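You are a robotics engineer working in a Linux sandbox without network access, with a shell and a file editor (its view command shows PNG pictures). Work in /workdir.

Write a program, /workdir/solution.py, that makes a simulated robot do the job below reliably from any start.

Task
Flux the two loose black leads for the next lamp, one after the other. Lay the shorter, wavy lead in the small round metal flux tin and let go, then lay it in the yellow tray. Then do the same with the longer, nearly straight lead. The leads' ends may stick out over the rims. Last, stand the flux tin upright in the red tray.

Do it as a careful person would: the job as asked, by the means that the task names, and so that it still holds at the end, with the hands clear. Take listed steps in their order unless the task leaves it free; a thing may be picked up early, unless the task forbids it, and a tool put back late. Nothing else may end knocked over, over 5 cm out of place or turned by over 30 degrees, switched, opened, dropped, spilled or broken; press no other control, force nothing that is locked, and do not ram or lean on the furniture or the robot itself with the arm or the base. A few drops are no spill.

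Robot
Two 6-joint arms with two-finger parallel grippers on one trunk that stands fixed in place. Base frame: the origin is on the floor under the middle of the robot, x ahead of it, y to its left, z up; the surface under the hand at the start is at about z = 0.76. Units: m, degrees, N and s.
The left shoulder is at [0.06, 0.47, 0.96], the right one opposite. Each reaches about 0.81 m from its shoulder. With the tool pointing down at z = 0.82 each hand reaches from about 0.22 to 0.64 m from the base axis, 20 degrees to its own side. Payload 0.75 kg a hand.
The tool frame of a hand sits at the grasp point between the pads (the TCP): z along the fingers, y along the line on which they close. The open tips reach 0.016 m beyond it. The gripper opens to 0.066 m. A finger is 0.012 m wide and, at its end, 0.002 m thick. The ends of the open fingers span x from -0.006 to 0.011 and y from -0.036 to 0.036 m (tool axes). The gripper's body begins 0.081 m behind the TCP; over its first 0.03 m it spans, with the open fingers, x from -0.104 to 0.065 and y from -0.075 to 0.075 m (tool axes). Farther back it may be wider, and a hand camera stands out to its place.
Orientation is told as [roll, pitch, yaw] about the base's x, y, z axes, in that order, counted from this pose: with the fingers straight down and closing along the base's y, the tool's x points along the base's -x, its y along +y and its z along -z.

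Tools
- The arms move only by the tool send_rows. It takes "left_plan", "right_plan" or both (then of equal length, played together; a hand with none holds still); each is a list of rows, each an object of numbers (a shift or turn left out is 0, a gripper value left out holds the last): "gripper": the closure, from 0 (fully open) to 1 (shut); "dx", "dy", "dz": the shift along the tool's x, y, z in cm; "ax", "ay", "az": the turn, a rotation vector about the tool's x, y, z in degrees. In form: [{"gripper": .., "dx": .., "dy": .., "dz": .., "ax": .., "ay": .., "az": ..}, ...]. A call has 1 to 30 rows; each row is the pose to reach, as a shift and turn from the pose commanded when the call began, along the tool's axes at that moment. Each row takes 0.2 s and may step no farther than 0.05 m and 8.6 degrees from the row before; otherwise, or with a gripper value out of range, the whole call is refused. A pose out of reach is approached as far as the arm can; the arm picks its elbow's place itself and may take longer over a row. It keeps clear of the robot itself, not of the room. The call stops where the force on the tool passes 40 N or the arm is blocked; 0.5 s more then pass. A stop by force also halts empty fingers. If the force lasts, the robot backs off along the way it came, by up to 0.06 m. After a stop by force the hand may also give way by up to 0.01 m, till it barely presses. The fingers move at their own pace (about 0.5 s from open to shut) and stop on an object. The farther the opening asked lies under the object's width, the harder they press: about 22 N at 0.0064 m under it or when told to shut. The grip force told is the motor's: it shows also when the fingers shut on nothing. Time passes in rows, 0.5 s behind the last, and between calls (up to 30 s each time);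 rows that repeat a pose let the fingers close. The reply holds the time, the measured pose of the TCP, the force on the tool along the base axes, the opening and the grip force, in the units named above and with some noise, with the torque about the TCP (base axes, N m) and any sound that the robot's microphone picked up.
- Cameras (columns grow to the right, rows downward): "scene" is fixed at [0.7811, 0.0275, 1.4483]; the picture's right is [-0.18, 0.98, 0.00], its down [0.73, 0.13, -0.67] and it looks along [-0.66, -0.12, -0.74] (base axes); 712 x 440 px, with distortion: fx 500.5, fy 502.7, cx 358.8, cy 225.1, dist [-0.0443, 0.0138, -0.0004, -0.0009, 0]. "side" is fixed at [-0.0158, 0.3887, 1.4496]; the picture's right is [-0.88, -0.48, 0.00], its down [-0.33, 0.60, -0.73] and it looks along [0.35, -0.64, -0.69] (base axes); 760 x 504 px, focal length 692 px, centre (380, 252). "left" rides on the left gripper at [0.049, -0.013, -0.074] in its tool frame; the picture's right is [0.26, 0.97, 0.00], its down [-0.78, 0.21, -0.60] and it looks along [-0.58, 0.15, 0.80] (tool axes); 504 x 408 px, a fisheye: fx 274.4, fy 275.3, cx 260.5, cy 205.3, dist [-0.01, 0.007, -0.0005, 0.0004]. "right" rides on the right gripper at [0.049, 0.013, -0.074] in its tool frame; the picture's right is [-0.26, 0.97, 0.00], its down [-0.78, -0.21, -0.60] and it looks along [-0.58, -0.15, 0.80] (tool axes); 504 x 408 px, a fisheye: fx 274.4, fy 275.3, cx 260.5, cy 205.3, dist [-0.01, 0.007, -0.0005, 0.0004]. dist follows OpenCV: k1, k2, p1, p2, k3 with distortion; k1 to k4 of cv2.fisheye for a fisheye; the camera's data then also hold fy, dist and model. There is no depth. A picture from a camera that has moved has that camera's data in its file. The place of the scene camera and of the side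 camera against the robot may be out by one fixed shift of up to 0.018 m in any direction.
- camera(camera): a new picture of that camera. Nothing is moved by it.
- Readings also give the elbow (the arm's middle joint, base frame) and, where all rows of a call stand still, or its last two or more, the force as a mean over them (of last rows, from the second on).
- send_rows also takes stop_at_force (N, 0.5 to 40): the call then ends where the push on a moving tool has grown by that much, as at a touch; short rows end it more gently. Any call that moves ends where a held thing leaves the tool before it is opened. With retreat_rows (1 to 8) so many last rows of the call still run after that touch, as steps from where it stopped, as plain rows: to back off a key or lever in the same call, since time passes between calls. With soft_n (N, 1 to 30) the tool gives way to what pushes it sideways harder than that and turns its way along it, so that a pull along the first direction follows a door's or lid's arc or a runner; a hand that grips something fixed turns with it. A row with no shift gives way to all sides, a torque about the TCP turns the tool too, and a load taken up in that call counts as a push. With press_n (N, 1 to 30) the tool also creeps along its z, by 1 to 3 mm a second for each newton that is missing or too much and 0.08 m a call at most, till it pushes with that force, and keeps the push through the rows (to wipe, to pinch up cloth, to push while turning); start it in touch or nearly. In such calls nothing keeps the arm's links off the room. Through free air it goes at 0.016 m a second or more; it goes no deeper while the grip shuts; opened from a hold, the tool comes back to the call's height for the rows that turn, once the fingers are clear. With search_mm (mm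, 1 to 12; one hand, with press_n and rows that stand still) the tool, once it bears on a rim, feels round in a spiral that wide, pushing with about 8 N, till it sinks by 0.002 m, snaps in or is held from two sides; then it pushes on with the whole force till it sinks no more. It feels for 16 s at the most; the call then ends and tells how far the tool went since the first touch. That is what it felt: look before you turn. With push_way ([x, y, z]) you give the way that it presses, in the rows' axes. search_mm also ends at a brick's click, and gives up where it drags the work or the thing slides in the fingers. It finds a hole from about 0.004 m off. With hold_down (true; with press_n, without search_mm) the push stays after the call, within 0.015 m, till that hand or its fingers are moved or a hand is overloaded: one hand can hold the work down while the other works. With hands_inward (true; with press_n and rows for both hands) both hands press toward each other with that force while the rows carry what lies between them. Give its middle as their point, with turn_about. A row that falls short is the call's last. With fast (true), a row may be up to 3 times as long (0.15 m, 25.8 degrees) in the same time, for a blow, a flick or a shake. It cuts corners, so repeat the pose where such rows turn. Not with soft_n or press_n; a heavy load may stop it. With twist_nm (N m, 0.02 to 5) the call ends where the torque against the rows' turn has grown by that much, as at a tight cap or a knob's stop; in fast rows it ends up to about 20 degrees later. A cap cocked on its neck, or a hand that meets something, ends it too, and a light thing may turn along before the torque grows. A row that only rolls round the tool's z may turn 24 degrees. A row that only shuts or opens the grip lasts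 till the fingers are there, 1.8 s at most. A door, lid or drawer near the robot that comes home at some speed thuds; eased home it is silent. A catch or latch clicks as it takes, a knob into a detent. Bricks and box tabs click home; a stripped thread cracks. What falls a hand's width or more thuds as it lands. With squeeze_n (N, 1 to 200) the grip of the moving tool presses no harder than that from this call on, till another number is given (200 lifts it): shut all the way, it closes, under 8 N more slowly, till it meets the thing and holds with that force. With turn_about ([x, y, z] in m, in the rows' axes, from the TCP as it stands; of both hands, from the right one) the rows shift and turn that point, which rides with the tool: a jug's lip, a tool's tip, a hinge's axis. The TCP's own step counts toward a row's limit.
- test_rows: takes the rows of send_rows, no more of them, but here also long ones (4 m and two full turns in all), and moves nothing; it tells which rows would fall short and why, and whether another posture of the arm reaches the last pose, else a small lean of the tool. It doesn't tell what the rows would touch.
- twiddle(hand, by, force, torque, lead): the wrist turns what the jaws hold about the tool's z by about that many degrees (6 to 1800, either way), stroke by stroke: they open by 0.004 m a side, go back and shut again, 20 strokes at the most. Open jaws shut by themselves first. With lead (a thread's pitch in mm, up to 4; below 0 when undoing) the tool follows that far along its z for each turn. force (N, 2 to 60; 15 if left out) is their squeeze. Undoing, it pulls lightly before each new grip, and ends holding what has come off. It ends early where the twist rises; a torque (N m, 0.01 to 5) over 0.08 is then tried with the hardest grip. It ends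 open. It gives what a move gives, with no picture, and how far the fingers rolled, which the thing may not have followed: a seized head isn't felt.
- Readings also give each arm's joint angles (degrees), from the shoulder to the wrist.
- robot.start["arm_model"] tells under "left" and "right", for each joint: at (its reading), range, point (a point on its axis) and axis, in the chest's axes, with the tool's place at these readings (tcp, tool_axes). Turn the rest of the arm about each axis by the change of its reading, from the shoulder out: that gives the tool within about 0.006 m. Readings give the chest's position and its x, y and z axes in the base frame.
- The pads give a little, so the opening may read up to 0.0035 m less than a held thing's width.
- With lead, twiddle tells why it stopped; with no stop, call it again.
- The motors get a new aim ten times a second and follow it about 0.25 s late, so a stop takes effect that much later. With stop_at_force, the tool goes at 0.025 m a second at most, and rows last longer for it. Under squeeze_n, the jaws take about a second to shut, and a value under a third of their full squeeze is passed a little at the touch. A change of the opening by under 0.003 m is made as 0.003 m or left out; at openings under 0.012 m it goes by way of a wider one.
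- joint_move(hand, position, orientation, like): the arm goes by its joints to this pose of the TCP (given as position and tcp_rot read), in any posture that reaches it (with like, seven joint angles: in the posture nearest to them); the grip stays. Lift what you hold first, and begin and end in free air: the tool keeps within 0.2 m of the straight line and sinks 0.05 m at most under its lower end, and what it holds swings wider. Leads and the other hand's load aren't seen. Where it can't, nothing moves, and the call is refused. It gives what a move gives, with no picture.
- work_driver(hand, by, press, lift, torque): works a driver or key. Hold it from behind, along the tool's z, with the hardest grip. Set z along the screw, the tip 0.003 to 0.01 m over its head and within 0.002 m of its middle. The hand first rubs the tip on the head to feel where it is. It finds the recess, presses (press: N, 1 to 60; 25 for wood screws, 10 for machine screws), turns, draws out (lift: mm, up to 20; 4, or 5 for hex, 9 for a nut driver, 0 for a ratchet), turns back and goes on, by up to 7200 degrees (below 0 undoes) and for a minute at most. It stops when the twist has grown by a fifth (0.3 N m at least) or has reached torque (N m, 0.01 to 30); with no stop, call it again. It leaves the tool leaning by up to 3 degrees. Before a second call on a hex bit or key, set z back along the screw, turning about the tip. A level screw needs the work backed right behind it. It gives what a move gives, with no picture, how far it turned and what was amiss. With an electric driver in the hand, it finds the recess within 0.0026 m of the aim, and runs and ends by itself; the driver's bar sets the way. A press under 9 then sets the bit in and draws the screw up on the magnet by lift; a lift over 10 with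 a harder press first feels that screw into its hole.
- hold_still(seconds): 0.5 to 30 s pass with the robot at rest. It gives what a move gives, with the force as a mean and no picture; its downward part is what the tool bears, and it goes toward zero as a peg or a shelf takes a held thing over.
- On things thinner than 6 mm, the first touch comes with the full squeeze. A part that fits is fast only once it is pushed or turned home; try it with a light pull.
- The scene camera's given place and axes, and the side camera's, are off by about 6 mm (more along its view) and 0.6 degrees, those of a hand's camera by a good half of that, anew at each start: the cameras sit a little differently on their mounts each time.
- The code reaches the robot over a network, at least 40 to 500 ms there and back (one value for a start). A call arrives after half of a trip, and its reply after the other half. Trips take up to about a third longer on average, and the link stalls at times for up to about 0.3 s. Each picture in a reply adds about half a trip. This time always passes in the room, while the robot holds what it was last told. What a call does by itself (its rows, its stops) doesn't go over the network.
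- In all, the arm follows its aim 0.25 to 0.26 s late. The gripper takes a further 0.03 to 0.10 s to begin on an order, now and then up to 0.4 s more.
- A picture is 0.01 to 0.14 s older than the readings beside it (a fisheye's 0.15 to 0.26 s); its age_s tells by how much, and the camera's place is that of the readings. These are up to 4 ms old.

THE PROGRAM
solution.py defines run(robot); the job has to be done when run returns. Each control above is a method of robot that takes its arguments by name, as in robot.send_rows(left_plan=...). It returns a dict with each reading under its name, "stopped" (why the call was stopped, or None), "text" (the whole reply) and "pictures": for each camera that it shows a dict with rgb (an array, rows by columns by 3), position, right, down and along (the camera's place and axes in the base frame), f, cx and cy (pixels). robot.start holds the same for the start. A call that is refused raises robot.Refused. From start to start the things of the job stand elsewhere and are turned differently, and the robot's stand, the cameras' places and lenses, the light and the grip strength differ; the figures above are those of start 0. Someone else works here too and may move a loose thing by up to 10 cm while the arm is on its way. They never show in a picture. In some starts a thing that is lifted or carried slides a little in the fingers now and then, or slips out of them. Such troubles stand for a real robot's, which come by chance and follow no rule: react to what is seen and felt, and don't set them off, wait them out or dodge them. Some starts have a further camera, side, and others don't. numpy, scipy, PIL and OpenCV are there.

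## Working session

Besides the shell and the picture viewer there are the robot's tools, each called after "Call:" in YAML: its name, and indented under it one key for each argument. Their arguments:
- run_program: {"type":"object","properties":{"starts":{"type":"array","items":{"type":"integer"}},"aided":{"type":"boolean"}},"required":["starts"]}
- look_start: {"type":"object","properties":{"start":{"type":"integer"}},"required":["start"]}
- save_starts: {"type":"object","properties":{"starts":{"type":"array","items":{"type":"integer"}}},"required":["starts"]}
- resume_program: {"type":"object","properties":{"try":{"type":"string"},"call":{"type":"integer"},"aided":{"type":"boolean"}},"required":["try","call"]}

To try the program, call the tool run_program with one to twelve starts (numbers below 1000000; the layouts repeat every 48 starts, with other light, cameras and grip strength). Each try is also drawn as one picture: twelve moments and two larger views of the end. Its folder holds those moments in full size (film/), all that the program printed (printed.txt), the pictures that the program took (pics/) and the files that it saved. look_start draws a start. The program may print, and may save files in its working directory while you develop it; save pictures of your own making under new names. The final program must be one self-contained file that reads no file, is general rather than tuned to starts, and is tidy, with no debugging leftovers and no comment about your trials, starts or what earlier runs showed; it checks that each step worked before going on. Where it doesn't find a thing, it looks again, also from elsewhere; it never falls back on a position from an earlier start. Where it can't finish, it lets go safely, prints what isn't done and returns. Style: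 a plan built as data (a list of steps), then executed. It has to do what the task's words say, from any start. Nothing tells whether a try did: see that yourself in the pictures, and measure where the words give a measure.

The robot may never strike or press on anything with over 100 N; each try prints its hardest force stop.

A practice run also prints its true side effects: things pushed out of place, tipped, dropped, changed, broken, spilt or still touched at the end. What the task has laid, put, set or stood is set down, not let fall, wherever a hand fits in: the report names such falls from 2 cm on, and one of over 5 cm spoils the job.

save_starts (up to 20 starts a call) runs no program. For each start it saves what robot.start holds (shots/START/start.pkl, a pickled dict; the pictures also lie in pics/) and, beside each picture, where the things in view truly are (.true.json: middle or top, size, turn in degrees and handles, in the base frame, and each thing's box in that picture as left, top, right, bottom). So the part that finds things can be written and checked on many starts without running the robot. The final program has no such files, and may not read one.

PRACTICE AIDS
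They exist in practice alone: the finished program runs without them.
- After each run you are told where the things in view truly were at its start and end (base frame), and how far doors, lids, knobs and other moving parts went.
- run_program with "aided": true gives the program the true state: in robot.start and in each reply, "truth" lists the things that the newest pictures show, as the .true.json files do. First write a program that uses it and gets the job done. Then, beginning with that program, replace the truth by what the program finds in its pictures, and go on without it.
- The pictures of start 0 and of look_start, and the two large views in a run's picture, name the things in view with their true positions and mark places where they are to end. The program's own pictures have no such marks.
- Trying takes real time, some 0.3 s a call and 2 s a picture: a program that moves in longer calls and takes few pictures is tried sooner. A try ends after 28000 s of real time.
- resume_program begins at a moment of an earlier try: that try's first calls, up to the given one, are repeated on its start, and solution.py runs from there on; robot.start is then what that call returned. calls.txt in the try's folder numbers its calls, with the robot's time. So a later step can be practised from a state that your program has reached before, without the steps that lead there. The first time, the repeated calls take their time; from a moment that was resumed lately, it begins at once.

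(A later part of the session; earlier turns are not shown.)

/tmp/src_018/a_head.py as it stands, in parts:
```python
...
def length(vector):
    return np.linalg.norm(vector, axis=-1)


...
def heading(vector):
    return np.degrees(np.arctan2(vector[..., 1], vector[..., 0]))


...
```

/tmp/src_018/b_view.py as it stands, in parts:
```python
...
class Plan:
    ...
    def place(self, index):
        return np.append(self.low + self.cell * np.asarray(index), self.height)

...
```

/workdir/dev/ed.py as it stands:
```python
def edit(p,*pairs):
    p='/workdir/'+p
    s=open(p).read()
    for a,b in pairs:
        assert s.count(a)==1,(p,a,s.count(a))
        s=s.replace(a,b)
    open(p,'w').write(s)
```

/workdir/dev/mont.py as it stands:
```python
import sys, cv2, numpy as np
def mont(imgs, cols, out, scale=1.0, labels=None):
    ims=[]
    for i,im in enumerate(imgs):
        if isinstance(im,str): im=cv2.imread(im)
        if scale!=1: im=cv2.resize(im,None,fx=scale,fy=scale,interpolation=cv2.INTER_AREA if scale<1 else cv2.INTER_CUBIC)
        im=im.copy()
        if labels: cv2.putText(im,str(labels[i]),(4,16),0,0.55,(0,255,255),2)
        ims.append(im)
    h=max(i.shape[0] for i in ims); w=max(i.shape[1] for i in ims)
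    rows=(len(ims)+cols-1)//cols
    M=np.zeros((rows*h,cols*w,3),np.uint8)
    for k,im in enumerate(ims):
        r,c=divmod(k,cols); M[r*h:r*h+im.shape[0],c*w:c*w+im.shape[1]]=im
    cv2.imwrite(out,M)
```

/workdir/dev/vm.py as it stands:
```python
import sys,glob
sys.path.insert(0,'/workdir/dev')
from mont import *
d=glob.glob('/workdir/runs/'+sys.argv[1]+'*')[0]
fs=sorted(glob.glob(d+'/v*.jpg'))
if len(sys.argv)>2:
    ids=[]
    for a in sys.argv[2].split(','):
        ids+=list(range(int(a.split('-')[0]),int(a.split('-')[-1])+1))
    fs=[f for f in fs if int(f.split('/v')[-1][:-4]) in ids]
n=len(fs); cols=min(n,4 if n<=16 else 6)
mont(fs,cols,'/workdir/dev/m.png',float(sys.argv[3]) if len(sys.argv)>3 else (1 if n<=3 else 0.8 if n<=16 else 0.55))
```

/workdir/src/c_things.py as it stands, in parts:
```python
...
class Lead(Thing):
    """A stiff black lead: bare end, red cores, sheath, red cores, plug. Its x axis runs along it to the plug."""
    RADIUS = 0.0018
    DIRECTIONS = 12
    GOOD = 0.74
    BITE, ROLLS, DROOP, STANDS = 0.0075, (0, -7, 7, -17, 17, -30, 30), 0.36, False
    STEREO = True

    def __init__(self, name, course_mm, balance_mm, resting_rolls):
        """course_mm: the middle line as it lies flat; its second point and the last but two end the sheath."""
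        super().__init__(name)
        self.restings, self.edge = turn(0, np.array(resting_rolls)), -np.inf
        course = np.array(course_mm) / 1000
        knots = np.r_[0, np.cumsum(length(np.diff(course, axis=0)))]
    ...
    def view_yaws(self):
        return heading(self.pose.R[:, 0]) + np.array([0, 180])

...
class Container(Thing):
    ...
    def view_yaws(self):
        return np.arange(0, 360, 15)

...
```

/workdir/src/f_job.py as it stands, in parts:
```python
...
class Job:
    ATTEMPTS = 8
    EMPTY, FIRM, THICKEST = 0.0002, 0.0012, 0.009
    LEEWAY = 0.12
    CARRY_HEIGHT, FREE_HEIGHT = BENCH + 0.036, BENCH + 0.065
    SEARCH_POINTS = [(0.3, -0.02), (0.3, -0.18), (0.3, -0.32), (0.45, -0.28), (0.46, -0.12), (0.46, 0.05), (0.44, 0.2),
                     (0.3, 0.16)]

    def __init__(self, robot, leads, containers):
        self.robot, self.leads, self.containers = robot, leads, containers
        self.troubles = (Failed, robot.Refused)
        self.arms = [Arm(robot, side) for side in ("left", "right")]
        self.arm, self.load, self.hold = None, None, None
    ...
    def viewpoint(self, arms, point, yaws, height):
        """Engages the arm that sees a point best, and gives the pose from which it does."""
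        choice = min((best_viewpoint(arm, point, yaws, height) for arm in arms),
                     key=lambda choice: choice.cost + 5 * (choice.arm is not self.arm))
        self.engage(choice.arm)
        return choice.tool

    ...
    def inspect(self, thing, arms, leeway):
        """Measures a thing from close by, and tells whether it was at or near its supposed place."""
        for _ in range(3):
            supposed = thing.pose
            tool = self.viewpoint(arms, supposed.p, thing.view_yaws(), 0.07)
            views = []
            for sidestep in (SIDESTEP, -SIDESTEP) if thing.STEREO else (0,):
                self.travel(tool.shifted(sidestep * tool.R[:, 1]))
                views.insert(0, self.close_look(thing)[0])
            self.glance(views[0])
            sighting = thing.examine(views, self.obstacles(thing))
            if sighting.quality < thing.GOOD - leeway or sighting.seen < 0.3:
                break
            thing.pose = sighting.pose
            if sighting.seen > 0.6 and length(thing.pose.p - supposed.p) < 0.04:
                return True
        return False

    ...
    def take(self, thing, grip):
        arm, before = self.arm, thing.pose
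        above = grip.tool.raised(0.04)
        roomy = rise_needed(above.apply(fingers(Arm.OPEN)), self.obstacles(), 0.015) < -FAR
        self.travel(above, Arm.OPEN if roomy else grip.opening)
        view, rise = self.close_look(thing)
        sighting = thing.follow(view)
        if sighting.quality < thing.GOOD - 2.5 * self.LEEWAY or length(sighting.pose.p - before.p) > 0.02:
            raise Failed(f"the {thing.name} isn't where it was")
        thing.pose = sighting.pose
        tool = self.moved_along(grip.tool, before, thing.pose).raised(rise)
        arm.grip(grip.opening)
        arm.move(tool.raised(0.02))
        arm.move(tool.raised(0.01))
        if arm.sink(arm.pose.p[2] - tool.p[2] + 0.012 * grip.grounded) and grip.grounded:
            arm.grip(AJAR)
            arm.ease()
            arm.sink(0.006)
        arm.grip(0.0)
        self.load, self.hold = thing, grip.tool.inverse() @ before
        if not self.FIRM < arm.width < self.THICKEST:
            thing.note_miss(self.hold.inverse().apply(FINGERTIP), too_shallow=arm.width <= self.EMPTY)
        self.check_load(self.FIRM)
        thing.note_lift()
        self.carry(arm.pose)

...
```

Call:
run_program:
  starts: [76,63,48,50,52,53,54,55]
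  aided: true

```text
start 76: the program ran to its end; ended at 348 s after 197 calls; force stops 0; side effects: none; picture: runs/018_start76/film.png
truly, at the start (base frame, m): threaded housing wire middle [0.247, 0.059, 0.765], turned 77.0 degrees; flux tin middle [0.335, -0.051, 0.771], turned -74.0 degrees; yellow parts tray middle [0.365, 0.09, 0.774], turned -73.0 degrees; connector lead middle [0.43, -0.202, 0.762], turned -160.0 degrees; red scrap tray middle [0.46, -0.08, 0.774], turned -90.0 degrees; board offcut middle [0.281, 0.213, 0.761], turned -124.0 degrees; board offcut middle [0.272, 0.231, 0.761], turned -96.0 degrees; long-nose pliers middle [0.474, 0.227, 0.766], turned -90.0 degrees; long-nose pliers handle middle [0.44, 0.235, 0.766], turned to 0.0 degrees (shut 14.0, open 0.0); insulation scrap middle [0.292, 0.262, 0.761], turned -122.0 degrees; board offcut middle [0.249, 0.249, 0.761], turned 173.0 degrees; bag of black screws middle [0.424, 0.285, 0.773]; wire stripper middle [0.362, 0.312, 0.764], turned -88.0 degrees; wire stripper handle middle [0.297, 0.311, 0.765], turned to -0.0 degrees (shut 38.0, open 0.0); tester switch middle [0.542, -0.26, 0.786], turned to -11.0 degrees (shut -11.0, open 11.0); board offcut middle [0.273, 0.327, 0.761], turned -176.0 degrees
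truly, at the end (base frame, m): threaded housing wire middle [0.359, 0.086, 0.777], turned 133.0 degrees; flux tin middle [0.462, -0.073, 0.775], turned -97.0 degrees; yellow parts tray middle [0.363, 0.091, 0.774], turned -72.0 degrees; connector lead middle [0.333, 0.103, 0.778], turned 165.0 degrees; red scrap tray middle [0.461, -0.078, 0.774], turned -90.0 degrees; wire stripper handle middle [0.297, 0.311, 0.765], turned to -0.0 degrees (shut 38.0, open 0.0); board offcut middle [0.273, 0.327, 0.761], turned -176.0 degrees; soldering iron middle [0.426, 0.55, 0.861], turned 52.0 degrees; wire stripper middle [0.362, 0.312, 0.764], turned -88.0 degrees; led strip middle [0.262, 0.439, 0.764], turned -88.0 degrees; led strip middle [0.278, 0.452, 0.766], turned -90.0 degrees; led strip middle [0.252, 0.44, 0.763], turned 94.0 degrees; led strip middle [0.319, 0.469, 0.765], turned 106.0 degrees; bag of black screws middle [0.424, 0.285, 0.773]; led strip middle [0.303, 0.478, 0.763], turned 89.0 degrees; led strip middle [0.287, 0.483, 0.766], turned -90.0 degrees
truly, parts that move: long-nose pliers handle turns from 14 (shut) to 0 (open) degrees: 0 at the start, 0 to 0 on the way, 0 at the end; wire stripper handle turns from 38 (shut) to 0 (open) degrees: -0 at the start, -0 to -0 on the way, -0 at the end; tester switch turns from -11 (shut) to 11 (open) degrees: -11 at the start, -11 to -11 on the way, -11 at the end; solder reel turns from 0 (shut) to 360 (open) degrees: -0 at the start, -0 to -0 on the way, -0 at the end; fan rotor turns from 0 (shut) to 360 (open) degrees: 0.1 at the start, 0.1 to 0.1 on the way, 0.1 at the end; fan switch turns from -11 (shut) to 11 (open) degrees: -11 at the start, -11 to -11 on the way, -11 at the end; tester clamp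 arm turns from 0 (shut) to 105 (open) degrees: 105 at the start, 105 to 105 on the way, 105 at the end
All done.
calls 197 pics 40 t 348.0 real 574

start 63: the program ran to its end; ended at 407 s after 210 calls; force stops 0; side effects: none; picture: runs/018_start63/film.png
truly, at the start (base frame, m): threaded housing wire middle [0.351, 0.072, 0.765], turned 72.0 degrees; flux tin middle [0.295, -0.067, 0.771], turned 120.0 degrees; yellow parts tray middle [0.482, 0.067, 0.774], turned -170.0 degrees; connector lead middle [0.402, -0.254, 0.762], turned 103.0 degrees; red scrap tray middle [0.51, -0.08, 0.774], turned -90.0 degrees; tester switch middle [0.592, -0.26, 0.786], turned to -11.0 degrees (shut -11.0, open 11.0); fan switch middle [0.504, -0.42, 0.776], turned to -11.0 degrees (shut -11.0, open 11.0); fan rotor middle [0.55, -0.46, 0.844], turned to 0.1 degrees (shut 0.0, open 360.0); board offcut middle [0.331, 0.213, 0.761], turned -124.0 degrees; fume extractor fan middle [0.55, -0.46, 0.837], turned -90.0 degrees; board offcut middle [0.322, 0.231, 0.761], turned -96.0 degrees; board offcut middle [0.299, 0.249, 0.761], turned 173.0 degrees; tester clamp arm middle [0.724, -0.2, 0.876], turned to 105.0 degrees (shut 0.0, open 105.0); wire stripper handle middle [0.347, 0.311, 0.765], turned to -0.0 degrees (shut 38.0, open 0.0); marker pen middle [0.34, -0.55, 0.769], turned -10.0 degrees; long-nose pliers middle [0.524, 0.227, 0.766], turned -90.0 degrees
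truly, at the end (base frame, m): threaded housing wire middle [0.483, 0.064, 0.769], turned 163.0 degrees; flux tin middle [0.515, -0.077, 0.775], turned 64.0 degrees; yellow parts tray middle [0.48, 0.068, 0.774], turned -169.0 degrees; connector lead middle [0.498, 0.06, 0.788], turned 153.0 degrees; red scrap tray middle [0.512, -0.077, 0.774], turned -90.0 degrees; board offcut middle [0.323, 0.327, 0.761], turned -176.0 degrees; wire stripper handle middle [0.347, 0.311, 0.765], turned to -0.0 degrees (shut 38.0, open 0.0); led strip middle [0.312, 0.439, 0.764], turned -88.0 degrees; led strip middle [0.302, 0.44, 0.763], turned 94.0 degrees; led strip middle [0.328, 0.452, 0.766], turned -90.0 degrees; board offcut middle [0.299, 0.249, 0.761], turned 173.0 degrees; led strip middle [0.293, 0.47, 0.761], turned -90.0 degrees; board offcut middle [0.322, 0.231, 0.761], turned -96.0 degrees; led strip middle [0.328, 0.478, 0.762], turned -91.0 degrees; wire stripper middle [0.412, 0.312, 0.764], turned -88.0 degrees; led strip middle [0.337, 0.483, 0.766], turned -90.0 degrees
truly, parts that move: tester switch turns from -11 (shut) to 11 (open) degrees: -11 at the start, -11 to -11 on the way, -11 at the end; fan switch turns from -11 (shut) to 11 (open) degrees: -11 at the start, -11 to -11 on the way, -11 at the end; fan rotor turns from 0 (shut) to 360 (open) degrees: 0.1 at the start, 0.1 to 0.1 on the way, 0.1 at the end; tester clamp arm turns from 0 (shut) to 105 (open) degrees: 105 at the start, 105 to 105 on the way, 105 at the end; wire stripper handle turns from 38 (shut) to 0 (open) degrees: -0 at the start, -0 to -0 on the way, -0 at the end; long-nose pliers handle turns from 14 (shut) to 0 (open) degrees: 0 at the start, 0 to 0 on the way, 0 at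 the end; solder reel turns from 0 (shut) to 360 (open) degrees: -0 at the start, -0 to -0 on the way, -0 at the end
All done.
calls 210 pics 42 t 406.8 real 662

start 48: the program ran to its end; ended at 366 s after 200 calls; force stops 0; side effects: none; picture: runs/018_start48/film.png
truly, at the start (base frame, m): threaded housing wire middle [0.345, 0.022, 0.765], turned 89.0 degrees; flux tin middle [0.258, -0.031, 0.771], turned 142.0 degrees; yellow parts tray middle [0.433, 0.086, 0.774], turned 99.0 degrees; connector lead middle [0.301, -0.244, 0.762], turned 34.0 degrees; red scrap tray middle [0.437, -0.094, 0.774], turned 171.0 degrees; board offcut middle [0.281, 0.213, 0.761], turned -124.0 degrees; tester switch middle [0.542, -0.26, 0.786], turned to -11.0 degrees (shut -11.0, open 11.0); board offcut middle [0.272, 0.231, 0.761], turned -96.0 degrees; board offcut middle [0.249, 0.249, 0.761], turned 173.0 degrees; insulation scrap middle [0.292, 0.262, 0.761], turned -122.0 degrees; long-nose pliers middle [0.474, 0.227, 0.766], turned -90.0 degrees; long-nose pliers handle middle [0.44, 0.235, 0.766], turned to 0.0 degrees (shut 14.0, open 0.0); tester clamp arm middle [0.674, -0.2, 0.876], turned to 105.0 degrees (shut 0.0, open 105.0); wire stripper handle middle [0.297, 0.311, 0.765], turned to -0.0 degrees (shut 38.0, open 0.0); solder reel middle [0.63, -0.03, 0.808], turned to -0.0 degrees (shut 0.0, open 360.0); wire stripper middle [0.362, 0.312, 0.764], turned -88.0 degrees
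truly, at the end (base frame, m): threaded housing wire middle [0.426, 0.083, 0.769], turned 72.0 degrees; flux tin middle [0.439, -0.092, 0.775], turned -161.0 degrees; yellow parts tray middle [0.433, 0.086, 0.774], turned 99.0 degrees; connector lead middle [0.436, 0.082, 0.788], turned -176.0 degrees; red scrap tray middle [0.438, -0.094, 0.774], turned 171.0 degrees; wire stripper handle middle [0.297, 0.311, 0.765], turned to -0.0 degrees (shut 38.0, open 0.0); board offcut middle [0.273, 0.327, 0.761], turned -176.0 degrees; soldering iron middle [0.426, 0.55, 0.861], turned 52.0 degrees; wire stripper middle [0.362, 0.312, 0.764], turned -88.0 degrees; led strip middle [0.261, 0.439, 0.764], turned -88.0 degrees; led strip middle [0.278, 0.452, 0.766], turned -90.0 degrees; insulation scrap middle [0.292, 0.262, 0.761], turned -122.0 degrees; led strip middle [0.252, 0.44, 0.763], turned 94.0 degrees; led strip middle [0.318, 0.469, 0.765], turned 106.0 degrees; board offcut middle [0.249, 0.249, 0.761], turned 173.0 degrees; led strip middle [0.303, 0.479, 0.763], turned 89.0 degrees
truly, parts that move: tester switch turns from -11 (shut) to 11 (open) degrees: -11 at the start, -11 to -11 on the way, -11 at the end; long-nose pliers handle turns from 14 (shut) to 0 (open) degrees: 0 at the start, 0 to 0 on the way, 0 at the end; tester clamp arm turns from 0 (shut) to 105 (open) degrees: 105 at the start, 105 to 105 on the way, 105 at the end; wire stripper handle turns from 38 (shut) to 0 (open) degrees: -0 at the start, -0 to -0 on the way, -0 at the end; solder reel turns from 0 (shut) to 360 (open) degrees: -0 at the start, -0 to -0 on the way, -0 at the end; fan rotor turns from 0 (shut) to 360 (open) degrees: 0.1 at the start, 0.1 to 0.1 on the way, 0.1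 at the end; fan switch turns from -11 (shut) to 11 (open) degrees: -11 at the start, -11 to -11 on the way, -11 at the end
All done.
calls 200 pics 40 t 365.6 real 618

start 50: the program ran to its end; ended at 348 s after 199 calls; force stops 0; side effects: none; picture: runs/018_start50/film.png
truly, at the start (base frame, m): threaded housing wire middle [0.283, 0.068, 0.765], turned 117.0 degrees; flux tin middle [0.297, -0.073, 0.771], turned -84.0 degrees; yellow parts tray middle [0.392, 0.07, 0.774], turned -4.0 degrees; connector lead middle [0.273, -0.22, 0.762], turned -127.0 degrees; red scrap tray middle [0.46, -0.08, 0.774], turned -90.0 degrees; tester switch middle [0.542, -0.26, 0.786], turned to -11.0 degrees (shut -11.0, open 11.0); tester clamp arm middle [0.674, -0.2, 0.876], turned to 105.0 degrees (shut 0.0, open 105.0); fan rotor middle [0.5, -0.46, 0.844], turned to 0.1 degrees (shut 0.0, open 360.0); fan switch middle [0.454, -0.42, 0.776], turned to -11.0 degrees (shut -11.0, open 11.0); fume extractor fan middle [0.5, -0.46, 0.837], turned -90.0 degrees; board offcut middle [0.281, 0.213, 0.761], turned -124.0 degrees; board offcut middle [0.272, 0.231, 0.761], turned -96.0 degrees; board offcut middle [0.249, 0.249, 0.761], turned 173.0 degrees; solder reel middle [0.63, -0.03, 0.808], turned to -0.0 degrees (shut 0.0, open 360.0); long-nose pliers middle [0.474, 0.227, 0.766], turned -90.0 degrees; long-nose pliers handle middle [0.44, 0.235, 0.766], turned to 0.0 degrees (shut 14.0, open 0.0)
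truly, at the end (base frame, m): threaded housing wire middle [0.389, 0.066, 0.772], turned 143.0 degrees; flux tin middle [0.462, -0.076, 0.775], turned -120.0 degrees; yellow parts tray middle [0.392, 0.07, 0.774], turned -4.0 degrees; connector lead middle [0.389, 0.076, 0.787], turned -82.0 degrees; red scrap tray middle [0.46, -0.078, 0.774], turned -90.0 degrees; wire stripper handle middle [0.297, 0.311, 0.765], turned to -0.0 degrees (shut 38.0, open 0.0); board offcut middle [0.273, 0.327, 0.761], turned -176.0 degrees; soldering iron middle [0.426, 0.55, 0.861], turned 52.0 degrees; wire stripper middle [0.362, 0.312, 0.764], turned -88.0 degrees; led strip middle [0.261, 0.439, 0.764], turned -88.0 degrees; led strip middle [0.278, 0.452, 0.766], turned -90.0 degrees; led strip middle [0.252, 0.44, 0.763], turned 94.0 degrees; led strip middle [0.318, 0.469, 0.765], turned 106.0 degrees; board offcut middle [0.249, 0.249, 0.761], turned 173.0 degrees; led strip middle [0.303, 0.479, 0.763], turned 89.0 degrees; led strip middle [0.287, 0.483, 0.766], turned -90.0 degrees
truly, parts that move: tester switch turns from -11 (shut) to 11 (open) degrees: -11 at the start, -11 to -11 on the way, -11 at the end; tester clamp arm turns from 0 (shut) to 105 (open) degrees: 105 at the start, 105 to 105 on the way, 105 at the end; fan rotor turns from 0 (shut) to 360 (open) degrees: 0.1 at the start, 0.1 to 0.1 on the way, 0.1 at the end; fan switch turns from -11 (shut) to 11 (open) degrees: -11 at the start, -11 to -11 on the way, -11 at the end; solder reel turns from 0 (shut) to 360 (open) degrees: -0 at the start, -0 to -0 on the way, -0 at the end; long-nose pliers handle turns from 14 (shut) to 0 (open) degrees: 0 at the start, 0 to 0 on the way, 0 at the end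; wire stripper handle turns from 38 (shut) to 0 (open) degrees: -0 at the start, -0 to -0 on the way, -0 at the end
All done.
calls 199 pics 40 t 348.2 real 561

start 52: the program ran to its end; ended at 369 s after 196 calls; force stops 0; side effects: none; picture: runs/018_start52/film.png
truly, at the start (base frame, m): threaded housing wire middle [0.258, 0.001, 0.765], turned 129.0 degrees; flux tin middle [0.343, -0.047, 0.771], turned 166.0 degrees; yellow parts tray middle [0.43, 0.079, 0.774], turned 171.0 degrees; connector lead middle [0.265, -0.233, 0.762], turned 128.0 degrees; red scrap tray middle [0.46, -0.08, 0.774], turned -90.0 degrees; board offcut middle [0.281, 0.213, 0.761], turned -124.0 degrees; board offcut middle [0.272, 0.231, 0.761], turned -96.0 degrees; insulation scrap middle [0.292, 0.262, 0.761], turned -122.0 degrees; long-nose pliers middle [0.474, 0.227, 0.766], turned -90.0 degrees; long-nose pliers handle middle [0.44, 0.235, 0.766], turned to 0.0 degrees (shut 14.0, open 0.0); board offcut middle [0.249, 0.249, 0.761], turned 173.0 degrees; bag of black screws middle [0.424, 0.285, 0.773]; wire stripper middle [0.362, 0.312, 0.764], turned -88.0 degrees; wire stripper handle middle [0.297, 0.311, 0.765], turned to -0.0 degrees (shut 38.0, open 0.0); tester switch middle [0.542, -0.26, 0.786], turned to -11.0 degrees (shut -11.0, open 11.0); board offcut middle [0.273, 0.327, 0.761], turned -176.0 degrees
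truly, at the end (base frame, m): threaded housing wire middle [0.428, 0.071, 0.769], turned 147.0 degrees; flux tin middle [0.458, -0.078, 0.775], turned 152.0 degrees; yellow parts tray middle [0.428, 0.078, 0.774], turned 171.0 degrees; connector lead middle [0.413, 0.088, 0.782], turned 152.0 degrees; red scrap tray middle [0.461, -0.078, 0.774], turned -90.0 degrees; wire stripper handle middle [0.297, 0.311, 0.765], turned to -0.0 degrees (shut 38.0, open 0.0); board offcut middle [0.273, 0.327, 0.761], turned -176.0 degrees; soldering iron middle [0.426, 0.55, 0.861], turned 52.0 degrees; wire stripper middle [0.362, 0.312, 0.764], turned -88.0 degrees; led strip middle [0.261, 0.439, 0.764], turned -88.0 degrees; led strip middle [0.278, 0.452, 0.766], turned -90.0 degrees; led strip middle [0.252, 0.44, 0.763], turned 94.0 degrees; led strip middle [0.318, 0.469, 0.765], turned 106.0 degrees; led strip middle [0.303, 0.479, 0.763], turned 89.0 degrees; led strip middle [0.287, 0.483, 0.766], turned -90.0 degrees; led strip middle [0.278, 0.478, 0.762], turned -91.0 degrees
truly, parts that move: long-nose pliers handle turns from 14 (shut) to 0 (open) degrees: 0 at the start, 0 to 0 on the way, 0 at the end; wire stripper handle turns from 38 (shut) to 0 (open) degrees: -0 at the start, -0 to -0 on the way, -0 at the end; tester switch turns from -11 (shut) to 11 (open) degrees: -11 at the start, -11 to -11 on the way, -11 at the end; solder reel turns from 0 (shut) to 360 (open) degrees: -0 at the start, -0 to -0 on the way, -0 at the end; tester clamp arm turns from 0 (shut) to 105 (open) degrees: 105 at the start, 105 to 105 on the way, 105 at the end; fan rotor turns from 0 (shut) to 360 (open) degrees: 0.1 at the start, 0.1 to 0.1 on the way, 0.1 at the end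; fan switch turns from -11 (shut) to 11 (open) degrees: -11 at the start, -11 to -11 on the way, -11 at the end
All done.
calls 196 pics 40 t 369.3 real 589

start 53: the program ran to its end; ended at 359 s after 203 calls; force stops 0; side effects: none; picture: runs/018_start53/film.png
truly, at the start (base frame, m): threaded housing wire middle [0.257, 0.105, 0.765], turned -110.0 degrees; flux tin middle [0.294, -0.057, 0.771], turned -112.0 degrees; yellow parts tray middle [0.409, 0.075, 0.774], turned -7.0 degrees; connector lead middle [0.369, -0.208, 0.762], turned 39.0 degrees; red scrap tray middle [0.46, -0.08, 0.774], turned -90.0 degrees; board offcut middle [0.281, 0.213, 0.761], turned -124.0 degrees; board offcut middle [0.272, 0.231, 0.761], turned -96.0 degrees; board offcut middle [0.249, 0.249, 0.761], turned 173.0 degrees; tester switch middle [0.542, -0.26, 0.786], turned to -11.0 degrees (shut -11.0, open 11.0); insulation scrap middle [0.292, 0.262, 0.761], turned -122.0 degrees; insulation scrap middle [0.252, 0.277, 0.761], turned -144.0 degrees; long-nose pliers middle [0.474, 0.227, 0.766], turned -90.0 degrees; wire stripper handle middle [0.297, 0.311, 0.765], turned to -0.0 degrees (shut 38.0, open 0.0); long-nose pliers handle middle [0.44, 0.235, 0.766], turned to 0.0 degrees (shut 14.0, open 0.0); wire stripper middle [0.362, 0.312, 0.764], turned -88.0 degrees; bag of black screws middle [0.424, 0.285, 0.773]
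truly, at the end (base frame, m): threaded housing wire middle [0.41, 0.086, 0.769], turned -40.0 degrees; flux tin middle [0.46, -0.073, 0.775], turned -136.0 degrees; yellow parts tray middle [0.413, 0.083, 0.774], turned -8.0 degrees; connector lead middle [0.41, 0.068, 0.783], turned 86.0 degrees; red scrap tray middle [0.461, -0.079, 0.774], turned -90.0 degrees; wire stripper handle middle [0.297, 0.311, 0.765], turned to -0.0 degrees (shut 38.0, open 0.0); insulation scrap middle [0.278, 0.354, 0.761], turned -70.0 degrees; insulation scrap middle [0.259, 0.362, 0.761], turned -107.0 degrees; board offcut middle [0.273, 0.327, 0.761], turned -176.0 degrees; soldering iron middle [0.426, 0.55, 0.861], turned 52.0 degrees; led strip middle [0.262, 0.439, 0.764], turned -88.0 degrees; led strip middle [0.278, 0.452, 0.766], turned -90.0 degrees; wire stripper middle [0.362, 0.312, 0.764], turned -88.0 degrees; led strip middle [0.252, 0.44, 0.763], turned 94.0 degrees; insulation scrap middle [0.292, 0.262, 0.761], turned -122.0 degrees; led strip middle [0.319, 0.469, 0.765], turned 106.0 degrees
truly, parts that move: tester switch turns from -11 (shut) to 11 (open) degrees: -11 at the start, -11 to -11 on the way, -11 at the end; wire stripper handle turns from 38 (shut) to 0 (open) degrees: -0 at the start, -0 to -0 on the way, -0 at the end; long-nose pliers handle turns from 14 (shut) to 0 (open) degrees: 0 at the start, 0 to 0 on the way, 0 at the end; solder reel turns from 0 (shut) to 360 (open) degrees: -0 at the start, -0 to -0 on the way, -0 at the end; fan rotor turns from 0 (shut) to 360 (open) degrees: 0.1 at the start, 0.1 to 0.1 on the way, 0.1 at the end; fan switch turns from -11 (shut) to 11 (open) degrees: -11 at the start, -11 to -11 on the way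, -11 at the end; tester clamp arm turns from 0 (shut) to 105 (open) degrees: 105 at the start, 105 to 105 on the way, 105 at the end
All done.
calls 203 pics 41 t 359.4 real 588

start 54: the program ran to its end; ended at 360 s after 218 calls; force stops 0; side effects: none; picture: runs/018_start54/film.png
truly, at the start (base frame, m): threaded housing wire middle [0.275, -0.007, 0.765], turned -97.0 degrees; flux tin middle [0.349, -0.129, 0.771], turned -84.0 degrees; yellow parts tray middle [0.427, 0.042, 0.774], turned 98.0 degrees; connector lead middle [0.27, -0.242, 0.762], turned -122.0 degrees; red scrap tray middle [0.452, -0.165, 0.774], turned -87.0 degrees; tester switch middle [0.542, -0.31, 0.786], turned to -11.0 degrees (shut -11.0, open 11.0); tester clamp arm middle [0.674, -0.25, 0.876], turned to 105.0 degrees (shut 0.0, open 105.0); fan rotor middle [0.5, -0.51, 0.844], turned to 0.1 degrees (shut 0.0, open 360.0); fan switch middle [0.454, -0.47, 0.776], turned to -11.0 degrees (shut -11.0, open 11.0); fume extractor fan middle [0.5, -0.51, 0.837], turned -90.0 degrees; board offcut middle [0.281, 0.163, 0.761], turned -124.0 degrees; board offcut middle [0.272, 0.181, 0.761], turned -96.0 degrees; board offcut middle [0.249, 0.199, 0.761], turned 173.0 degrees; solder reel middle [0.63, -0.08, 0.808], turned to -0.0 degrees (shut 0.0, open 360.0); long-nose pliers middle [0.474, 0.177, 0.766], turned -90.0 degrees; long-nose pliers handle middle [0.44, 0.185, 0.766], turned to 0.0 degrees (shut 14.0, open 0.0)
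truly, at the end (base frame, m): threaded housing wire middle [0.43, 0.034, 0.779], turned 125.0 degrees; flux tin middle [0.454, -0.166, 0.775], turned -106.0 degrees; yellow parts tray middle [0.427, 0.042, 0.774], turned 98.0 degrees; connector lead middle [0.418, 0.039, 0.784], turned 14.0 degrees; red scrap tray middle [0.454, -0.163, 0.774], turned -87.0 degrees; soldering iron middle [0.426, 0.5, 0.861], turned 52.0 degrees; led strip middle [0.278, 0.402, 0.766], turned -90.0 degrees; led strip middle [0.261, 0.389, 0.764], turned -88.0 degrees; led strip middle [0.252, 0.39, 0.763], turned 94.0 degrees; led strip middle [0.318, 0.419, 0.765], turned 106.0 degrees; board offcut middle [0.273, 0.277, 0.761], turned -176.0 degrees; wire stripper handle middle [0.297, 0.261, 0.765], turned to -0.0 degrees (shut 38.0, open 0.0); led strip middle [0.287, 0.433, 0.766], turned -90.0 degrees; led strip middle [0.303, 0.429, 0.763], turned 89.0 degrees; led strip middle [0.278, 0.428, 0.762], turned -91.0 degrees; led strip middle [0.316, 0.431, 0.761], turned -90.0 degrees
truly, parts that move: tester switch turns from -11 (shut) to 11 (open) degrees: -11 at the start, -11 to -11 on the way, -11 at the end; tester clamp arm turns from 0 (shut) to 105 (open) degrees: 105 at the start, 105 to 105 on the way, 105 at the end; fan rotor turns from 0 (shut) to 360 (open) degrees: 0.1 at the start, 0.1 to 0.1 on the way, 0.1 at the end; fan switch turns from -11 (shut) to 11 (open) degrees: -11 at the start, -11 to -11 on the way, -11 at the end; solder reel turns from 0 (shut) to 360 (open) degrees: -0 at the start, -0 to -0 on the way, -0 at the end; long-nose pliers handle turns from 14 (shut) to 0 (open) degrees: 0 at the start, 0 to 0 on the way, 0 at the end; wire stripper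 handle turns from 38 (shut) to 0 (open) degrees: -0 at the start, -0 to -0 on the way, -0 at the end
Taking the straight lead into the yellow tray: the straight lead isn't in the fingers.
All done.
calls 218 pics 43 t 359.5 real 634

start 55: the program ran to its end; ended at 403 s after 205 calls; force stops 0; side effects: none; picture: runs/018_start55/film.png
truly, at the start (base frame, m): threaded housing wire middle [0.292, 0.115, 0.765], turned -123.0 degrees; flux tin middle [0.244, -0.036, 0.771], turned -63.0 degrees; yellow parts tray middle [0.436, 0.089, 0.774], turned 107.0 degrees; connector lead middle [0.303, -0.197, 0.762], turned -156.0 degrees; red scrap tray middle [0.46, -0.08, 0.774], turned -90.0 degrees; board offcut middle [0.281, 0.213, 0.761], turned -124.0 degrees; board offcut middle [0.272, 0.231, 0.761], turned -96.0 degrees; long-nose pliers middle [0.474, 0.227, 0.766], turned -90.0 degrees; long-nose pliers handle middle [0.44, 0.235, 0.766], turned to 0.0 degrees (shut 14.0, open 0.0); insulation scrap middle [0.292, 0.262, 0.761], turned -122.0 degrees; board offcut middle [0.249, 0.249, 0.761], turned 173.0 degrees; bag of black screws middle [0.424, 0.285, 0.773]; insulation scrap middle [0.252, 0.277, 0.761], turned -144.0 degrees; wire stripper middle [0.362, 0.312, 0.764], turned -88.0 degrees; wire stripper handle middle [0.297, 0.311, 0.765], turned to -0.0 degrees (shut 38.0, open 0.0); tester switch middle [0.542, -0.26, 0.786], turned to -11.0 degrees (shut -11.0, open 11.0)
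truly, at the end (base frame, m): threaded housing wire middle [0.437, 0.08, 0.78], turned 85.0 degrees; flux tin middle [0.459, -0.078, 0.775], turned -99.0 degrees; yellow parts tray middle [0.436, 0.089, 0.774], turned 107.0 degrees; connector lead middle [0.444, 0.088, 0.789], turned 17.0 degrees; red scrap tray middle [0.461, -0.078, 0.774], turned -90.0 degrees; wire stripper handle middle [0.297, 0.311, 0.765], turned to -0.0 degrees (shut 38.0, open 0.0); insulation scrap middle [0.308, 0.346, 0.761], turned -39.0 degrees; board offcut middle [0.273, 0.327, 0.761], turned -176.0 degrees; wire stripper middle [0.362, 0.312, 0.764], turned -88.0 degrees; insulation scrap middle [0.252, 0.277, 0.761], turned -144.0 degrees; soldering iron middle [0.426, 0.55, 0.861], turned 52.0 degrees; led strip middle [0.261, 0.439, 0.764], turned -88.0 degrees; insulation scrap middle [0.292, 0.262, 0.761], turned -122.0 degrees; led strip middle [0.278, 0.452, 0.766], turned -90.0 degrees; led strip middle [0.252, 0.44, 0.763], turned 94.0 degrees; board offcut middle [0.249, 0.249, 0.761], turned 173.0 degrees
truly, parts that move: long-nose pliers handle turns from 14 (shut) to 0 (open) degrees: 0 at the start, 0 to 0 on the way, 0 at the end; wire stripper handle turns from 38 (shut) to 0 (open) degrees: -0 at the start, -0 to -0 on the way, -0 at the end; tester switch turns from -11 (shut) to 11 (open) degrees: -11 at the start, -11 to -11 on the way, -11 at the end; solder reel turns from 0 (shut) to 360 (open) degrees: -0 at the start, -0 to -0 on the way, -0 at the end; tester clamp arm turns from 0 (shut) to 105 (open) degrees: 105 at the start, 105 to 105 on the way, 105 at the end; fan rotor turns from 0 (shut) to 360 (open) degrees: 0.1 at the start, 0.1 to 0.1 on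 the way, 0.1 at the end; fan switch turns from -11 (shut) to 11 (open) degrees: -11 at the start, -11 to -11 on the way, -11 at the end
All done.
calls 205 pics 41 t 402.7 real 652
```

```bash
cd /workdir/dev && python audit.py 018; awk '/STEP the straight lead into the yellow/{f=1} f' ../runs/018_start54/log.txt | grep -v "   move \|thin\|grip 0.014\|examine .* tray\|examine flux" | sed -e 's/  */ /g' -e 's/rpy\[ */[/g' | cut -c1-170 | head -14; ls ../runs/018_start76/film | tail -3
```

```text
018_start48 w>f: Tl L ok d4 z27(0..55)|w>y: Tl L ok d8 z9(4..14)|s>f: Tr L ok d5 z19(9..29)|s>y: Tl L ok d5 z28(21..35)|f>r: Tr L ok d2 z15(4..27)|w>y: ok d8 z9(4..14)|s>y: ok d5 z28(21..35)
018_start50 w>f: Tl L ok d4 z26(0..52)|w>y: Tl L ok d5 z12(4..20)|s>f: Tr L ok d9 z15(1..28)|s>y: Tl L ok d7 z27(18..36)|f>r: Tr L ok d3 z15(4..27)|w>y: ok d5 z12(4..19)|s>y: ok d7 z27(18..36)
018_start52 w>f: Tr L ok d2 z26(0..53)|w>y: Tl L [v12 y moved 6] ok d9 z9(3..15)|s>f: Tr L ok d4 z18(8..29)|s>y: Tl L [v21 y moved 5] ok d18 z22(4..40)|f>r: Tr L ok d3 z15(4..27)|w>y: ok d7 z9(3..15)|s>y: ok d18 z22(4..40)
018_start53 w>f: Tl L ok d2 z26(0..51)|w>y: Tl L [v12 y moved 9] ok d4 z9(4..14)|s>f: Tr L ok d7 z16(4..28)|s>y: Tl L ok d15 z23(12..34)|f>r: Tr L ok d6 z15(4..27)|w>y: ok d4 z9(3..15)|s>y: ok d15 z23(12..34)
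018_start54 w>f: Tr L ok d4 z27(5..49)|w>y: Tr L ok d9 z19(3..34)|s>f: Tr L ok d7 z16(4..28)|s>y: Tr v18q0.51 !straight isn't in fing! Tr [v24 f moved 10] L ok d9 z24(14..35)|f>r: Tr L ok d3 z15(4..27)|w>y: ok d9 z19(3..34)|s>y: ok d9 z24(14..35)
018_start55 w>f: Tl L ok d0 z25(0..51)|w>y: Tl L ok d10 z21(3..38)|s>f: Tr L ok d10 z15(1..29)|s>y: Tl L ok d8 z29(23..35)|f>r: Tr L ok d2 z15(4..27)|w>y: ok d9 z20(3..38)|s>y: ok d8 z29(23..35)
018_start63 w>f: Tl L ok d3 z24(-1..49)|w>y: Tl L ok d5 z9(3..15)|s>f: Tr L ok d3 z18(7..29)|s>y: Tl L ok d20 z28(21..34)|f>r: Tr L ok d3 z15(4..27)|w>y: ok d5 z9(3..15)|s>y: ok d20 z28(21..34)
018_start76 w>f: Tl L v08q0.65 ok d7 z26(0..51)|w>y: v09q0.63 Tl v10q0.60 L ok d5 z17(3..32)|s>f: Tr L ok d11 z15(1..29)|s>y: Tl v19q0.58 L ok d32 z18(4..32)|f>r: Tr L ok d5 z15(4..27)|w>y: ok d6 z17(3..31)|s>y: ok d32 z18(4..32)
[119 197.4] STEP the straight lead into the yellow tray
[121 201.7] rise -5.8
[123 203.6] rise -7.4
[123 203.6] v17 examine straight lead q0.89 s1.00 (363,-146,787.9) [-88. -0. -83.] d[-0. -1. -0.] 1.5s TRUE [ 356. -128. 776.] yaw -70.0 tilt 0 z [0.764, 0.788]
[123 203.6] take right cost 17.9 (361,-143,793.5) [0. 0. 97.] open 0.022 grounded False anchor [ 1. 11. -1.]
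[125 211.5] rise -6.2
[125 211.5] v18 follow straight lead q0.51 s1.00 (362,-142,787.9) [-88. -0. -82.] d[-1. 4. -0.] 0.1s TRUE [ 356. -128. 776.] yaw -70.0 tilt 0 z [0.764, 0.788]
[126 213.3] grip 0.022 -> 0.0224 push 5.3 z 832.8
[133 220.8] sink 11 touch=False tipz=770.7 797.8/6 796.2/6 795.0/6 792.1/6 789.8/6 787.7/6
[134 222.4] grip 0.0 -> 0.0011 push 7.8 z 786.7
[134 222.4] FAILED the straight lead isn't in the fingers
[138 227.4] rise -6.5
[144 239.4] rise -5.5
[146 241.3] rise -7.8
09_260s.png
10_309s.png
11_348s.png
```

View /workdir/runs/018_start76/film.png

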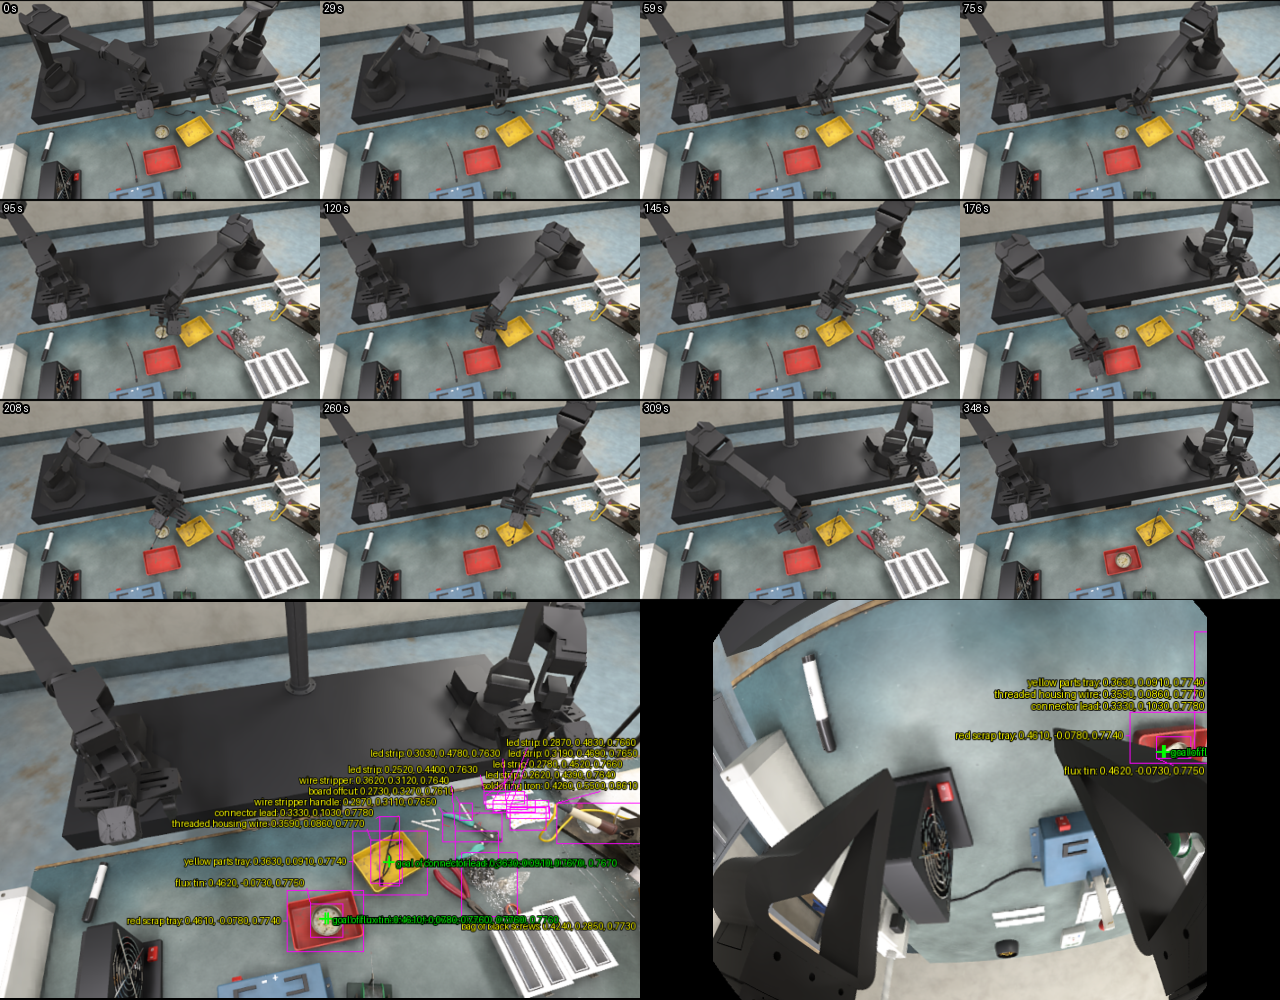

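```bash
cd /workdir/dev && python vm.py 018_start76 8,9,10,19 1.0; grep "v08\|v09\|v10 \|v19" ../runs/018_start76/log.txt | cut -c1-200
```

```text
[ 49  98.8]   v08 examine wavy lead q0.65 s1.00 (324,-46,786.0) rpy[ 48.  17. 159.] d[-10.   3.  -2.] 1.4s TRUE [328. -52. 786.] yaw 160.0 tilt 0 z [0.76, 0.811]
[ 53 104.5]   v09 examine wavy lead q0.63 s1.00 (324,-45,786.0) rpy[ 52.  18. 159.] d[ 0.  1. -0.] 1.4s TRUE [328. -52. 786.] yaw 160.0 tilt 0 z [0.76, 0.811]
[ 55 113.4]   v10 follow wavy lead q0.60 s0.94 (326,-48,786.0) rpy[ 52.  18. 159.] d[ 2. -2. -0.] 0.1s TRUE [328. -52. 786.] yaw 160.0 tilt 0 z [0.76, 0.811]
[132 244.8]   v19 follow straight lead q0.58 s1.00 (337,-58,781.7) rpy[ 97.   2. -40.] d[ 3. -2. -0.] 0.1s TRUE [336. -61. 775.] yaw 154.0 tilt 0 z [0.761, 0.789]
```

View /workdir/dev/m.png

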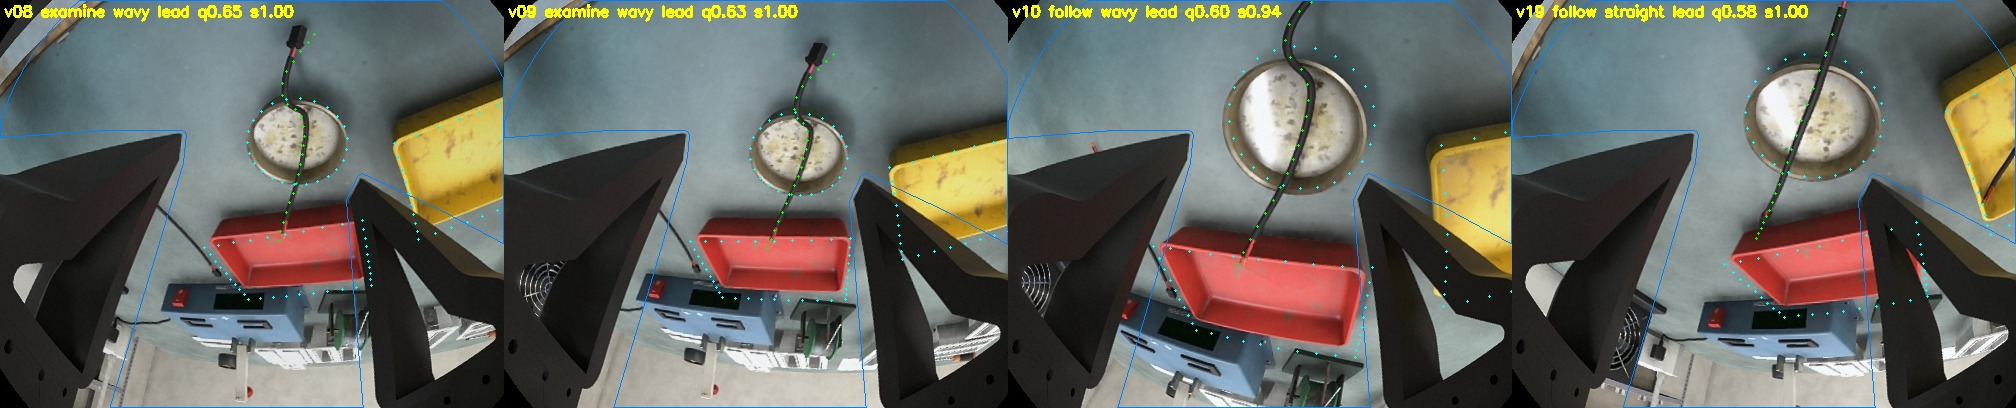

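```bash
cat > /tmp/e6.py <<'EOF'
import sys; sys.path.insert(0,'/workdir/dev')
from ed import edit
edit('src/c_things.py',('0.0075, (0, -7, 7','0.0065, (0, -7, 7'))
edit('src/f_job.py',
('''        """Measures a thing from close by, and tells whether it was at or near its supposed place."""
        for _ in range(3):
            supposed = thing.pose
            tool = self.viewpoint(arms, supposed.p, thing.view_yaws(), 0.07)
''','''        """Measures a thing from close by, if need be from two sides; tells whether it was near its supposed place."""
        other_side = None
        for _ in range(4):
            supposed = thing.pose
            tool = self.viewpoint(arms, supposed.p, thing.view_yaws() if other_side is None else other_side, 0.07)
'''),
('''            if sighting.quality < thing.GOOD - leeway or sighting.seen < 0.3:
                break
            thing.pose = sighting.pose
            if sighting.seen > 0.6 and length(thing.pose.p - supposed.p) < 0.04:
                return True
''','''            if sighting.quality > thing.GOOD - leeway and sighting.seen > 0.3:
                thing.pose = sighting.pose
                if sighting.seen > 0.6 and length(thing.pose.p - supposed.p) < 0.04:
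                    return True
            elif sighting.quality > thing.GOOD - self.WIDE_LEEWAY and other_side is None:
                other_side = heading(tool.R[:, 1]) + np.array([70, 90, 110])
            else:
                break
'''),
('    LEEWAY = 0.12\n','    LEEWAY, WIDE_LEEWAY = 0.12, 0.3\n'),
('thing.GOOD - 2.5 * self.LEEWAY','thing.GOOD - self.WIDE_LEEWAY'))
EOF
cd /workdir && python /tmp/e6.py; cd dev; for r in ../runs/01[78]*; do echo -n "${r##*_start}: "; awk '/STEP the straight lead into the yellow/{n++} n==1 && / lay /{l=$0} /STEP the flux/{print l; exit}' $r/log.txt | sed -e 's/  */ /g' -e 's/rpy\[ */[/g' -e 's/^\[[^]]*\] //' | cut -c1-130; done
```

```text
1: lay cost 21.6 (349,30,802.7) [12. -3. 10.] open 0.022 thing (354,33,789.3) [95. 0. -170.] width 0.0029
10: lay cost 22.8 (489,103,786.1) [-12. -6. 31.] open 0.014 thing (443,75,784.9) [123. -11. -150.] width 0.0029
12: lay cost 21.5 (442,44,803.3) [-0. -11. -8.] open 0.022 thing (441,46,789.5) [85. -0. 172.] width 0.0023
15: lay cost 22.7 (472,65,798.7) [-12. 1. 28.] open 0.022 thing (466,58,786.8) [81. 11. 26.] width 0.0025
17: lay cost 21.6 (454,69,802.6) [12. -1. -110.] open 0.022 thing (456,67,789.4) [93. 0. 70.] width 0.0028
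21: lay cost 22.0 (423,50,799.0) [-0. -8. -9.] open 0.022 thing (410,52,787.0) [124. 11. -10.] width 0.0027
28: lay cost 20.9 (365,106,791.5) [-12. 8. -101.] open 0.022 thing (362,111,783.0) [156. -11. 78.] width 0.0029
31: lay cost 24.1 (358,78,802.3) [-24. -2. 143.] open 0.022 thing (355,82,790.0) [77. 0. -38.] width 0.003
48: lay cost 21.5 (434,91,802.5) [0. 1. -10.] open 0.022 thing (435,90,789.1) [122. 0. 170.] width 0.0031
50: lay cost 21.5 (388,77,803.3) [-0. -10. -94.] open 0.022 thing (387,76,789.4) [90. 0. -94.] width 0.0027
52: lay cost 22.1 (422,77,796.2) [0. -8. -43.] open 0.022 thing (406,88,785.4) [112. -11. 138.] width 0.0031
53: lay cost 21.6 (410,70,803.3) [-0. -10. -108.] open 0.022 thing (411,71,789.3) [102. -0. 72.] width 0.003
54: lay cost 24.0 (427,32,803.8) [-24. 9. 178.] open 0.022 thing (424,36,789.2) [106. 0. 2.] width 0.003
55: lay cost 21.6 (443,90,802.7) [0. 1. 0.] open 0.022 thing (440,91,789.4) [91. -0. 180.] width 0.003
63: lay cost 22.3 (488,68,805.0) [-0. -10. -46.] open 0.022 thing (490,66,790.9) [100. 0. 134.] width 0.0031
76: lay cost 21.7 (328,110,802.6) [0. -1. -28.] open 0.022 thing (334,107,787.2) [104. 11. -28.] width 0.0029
```

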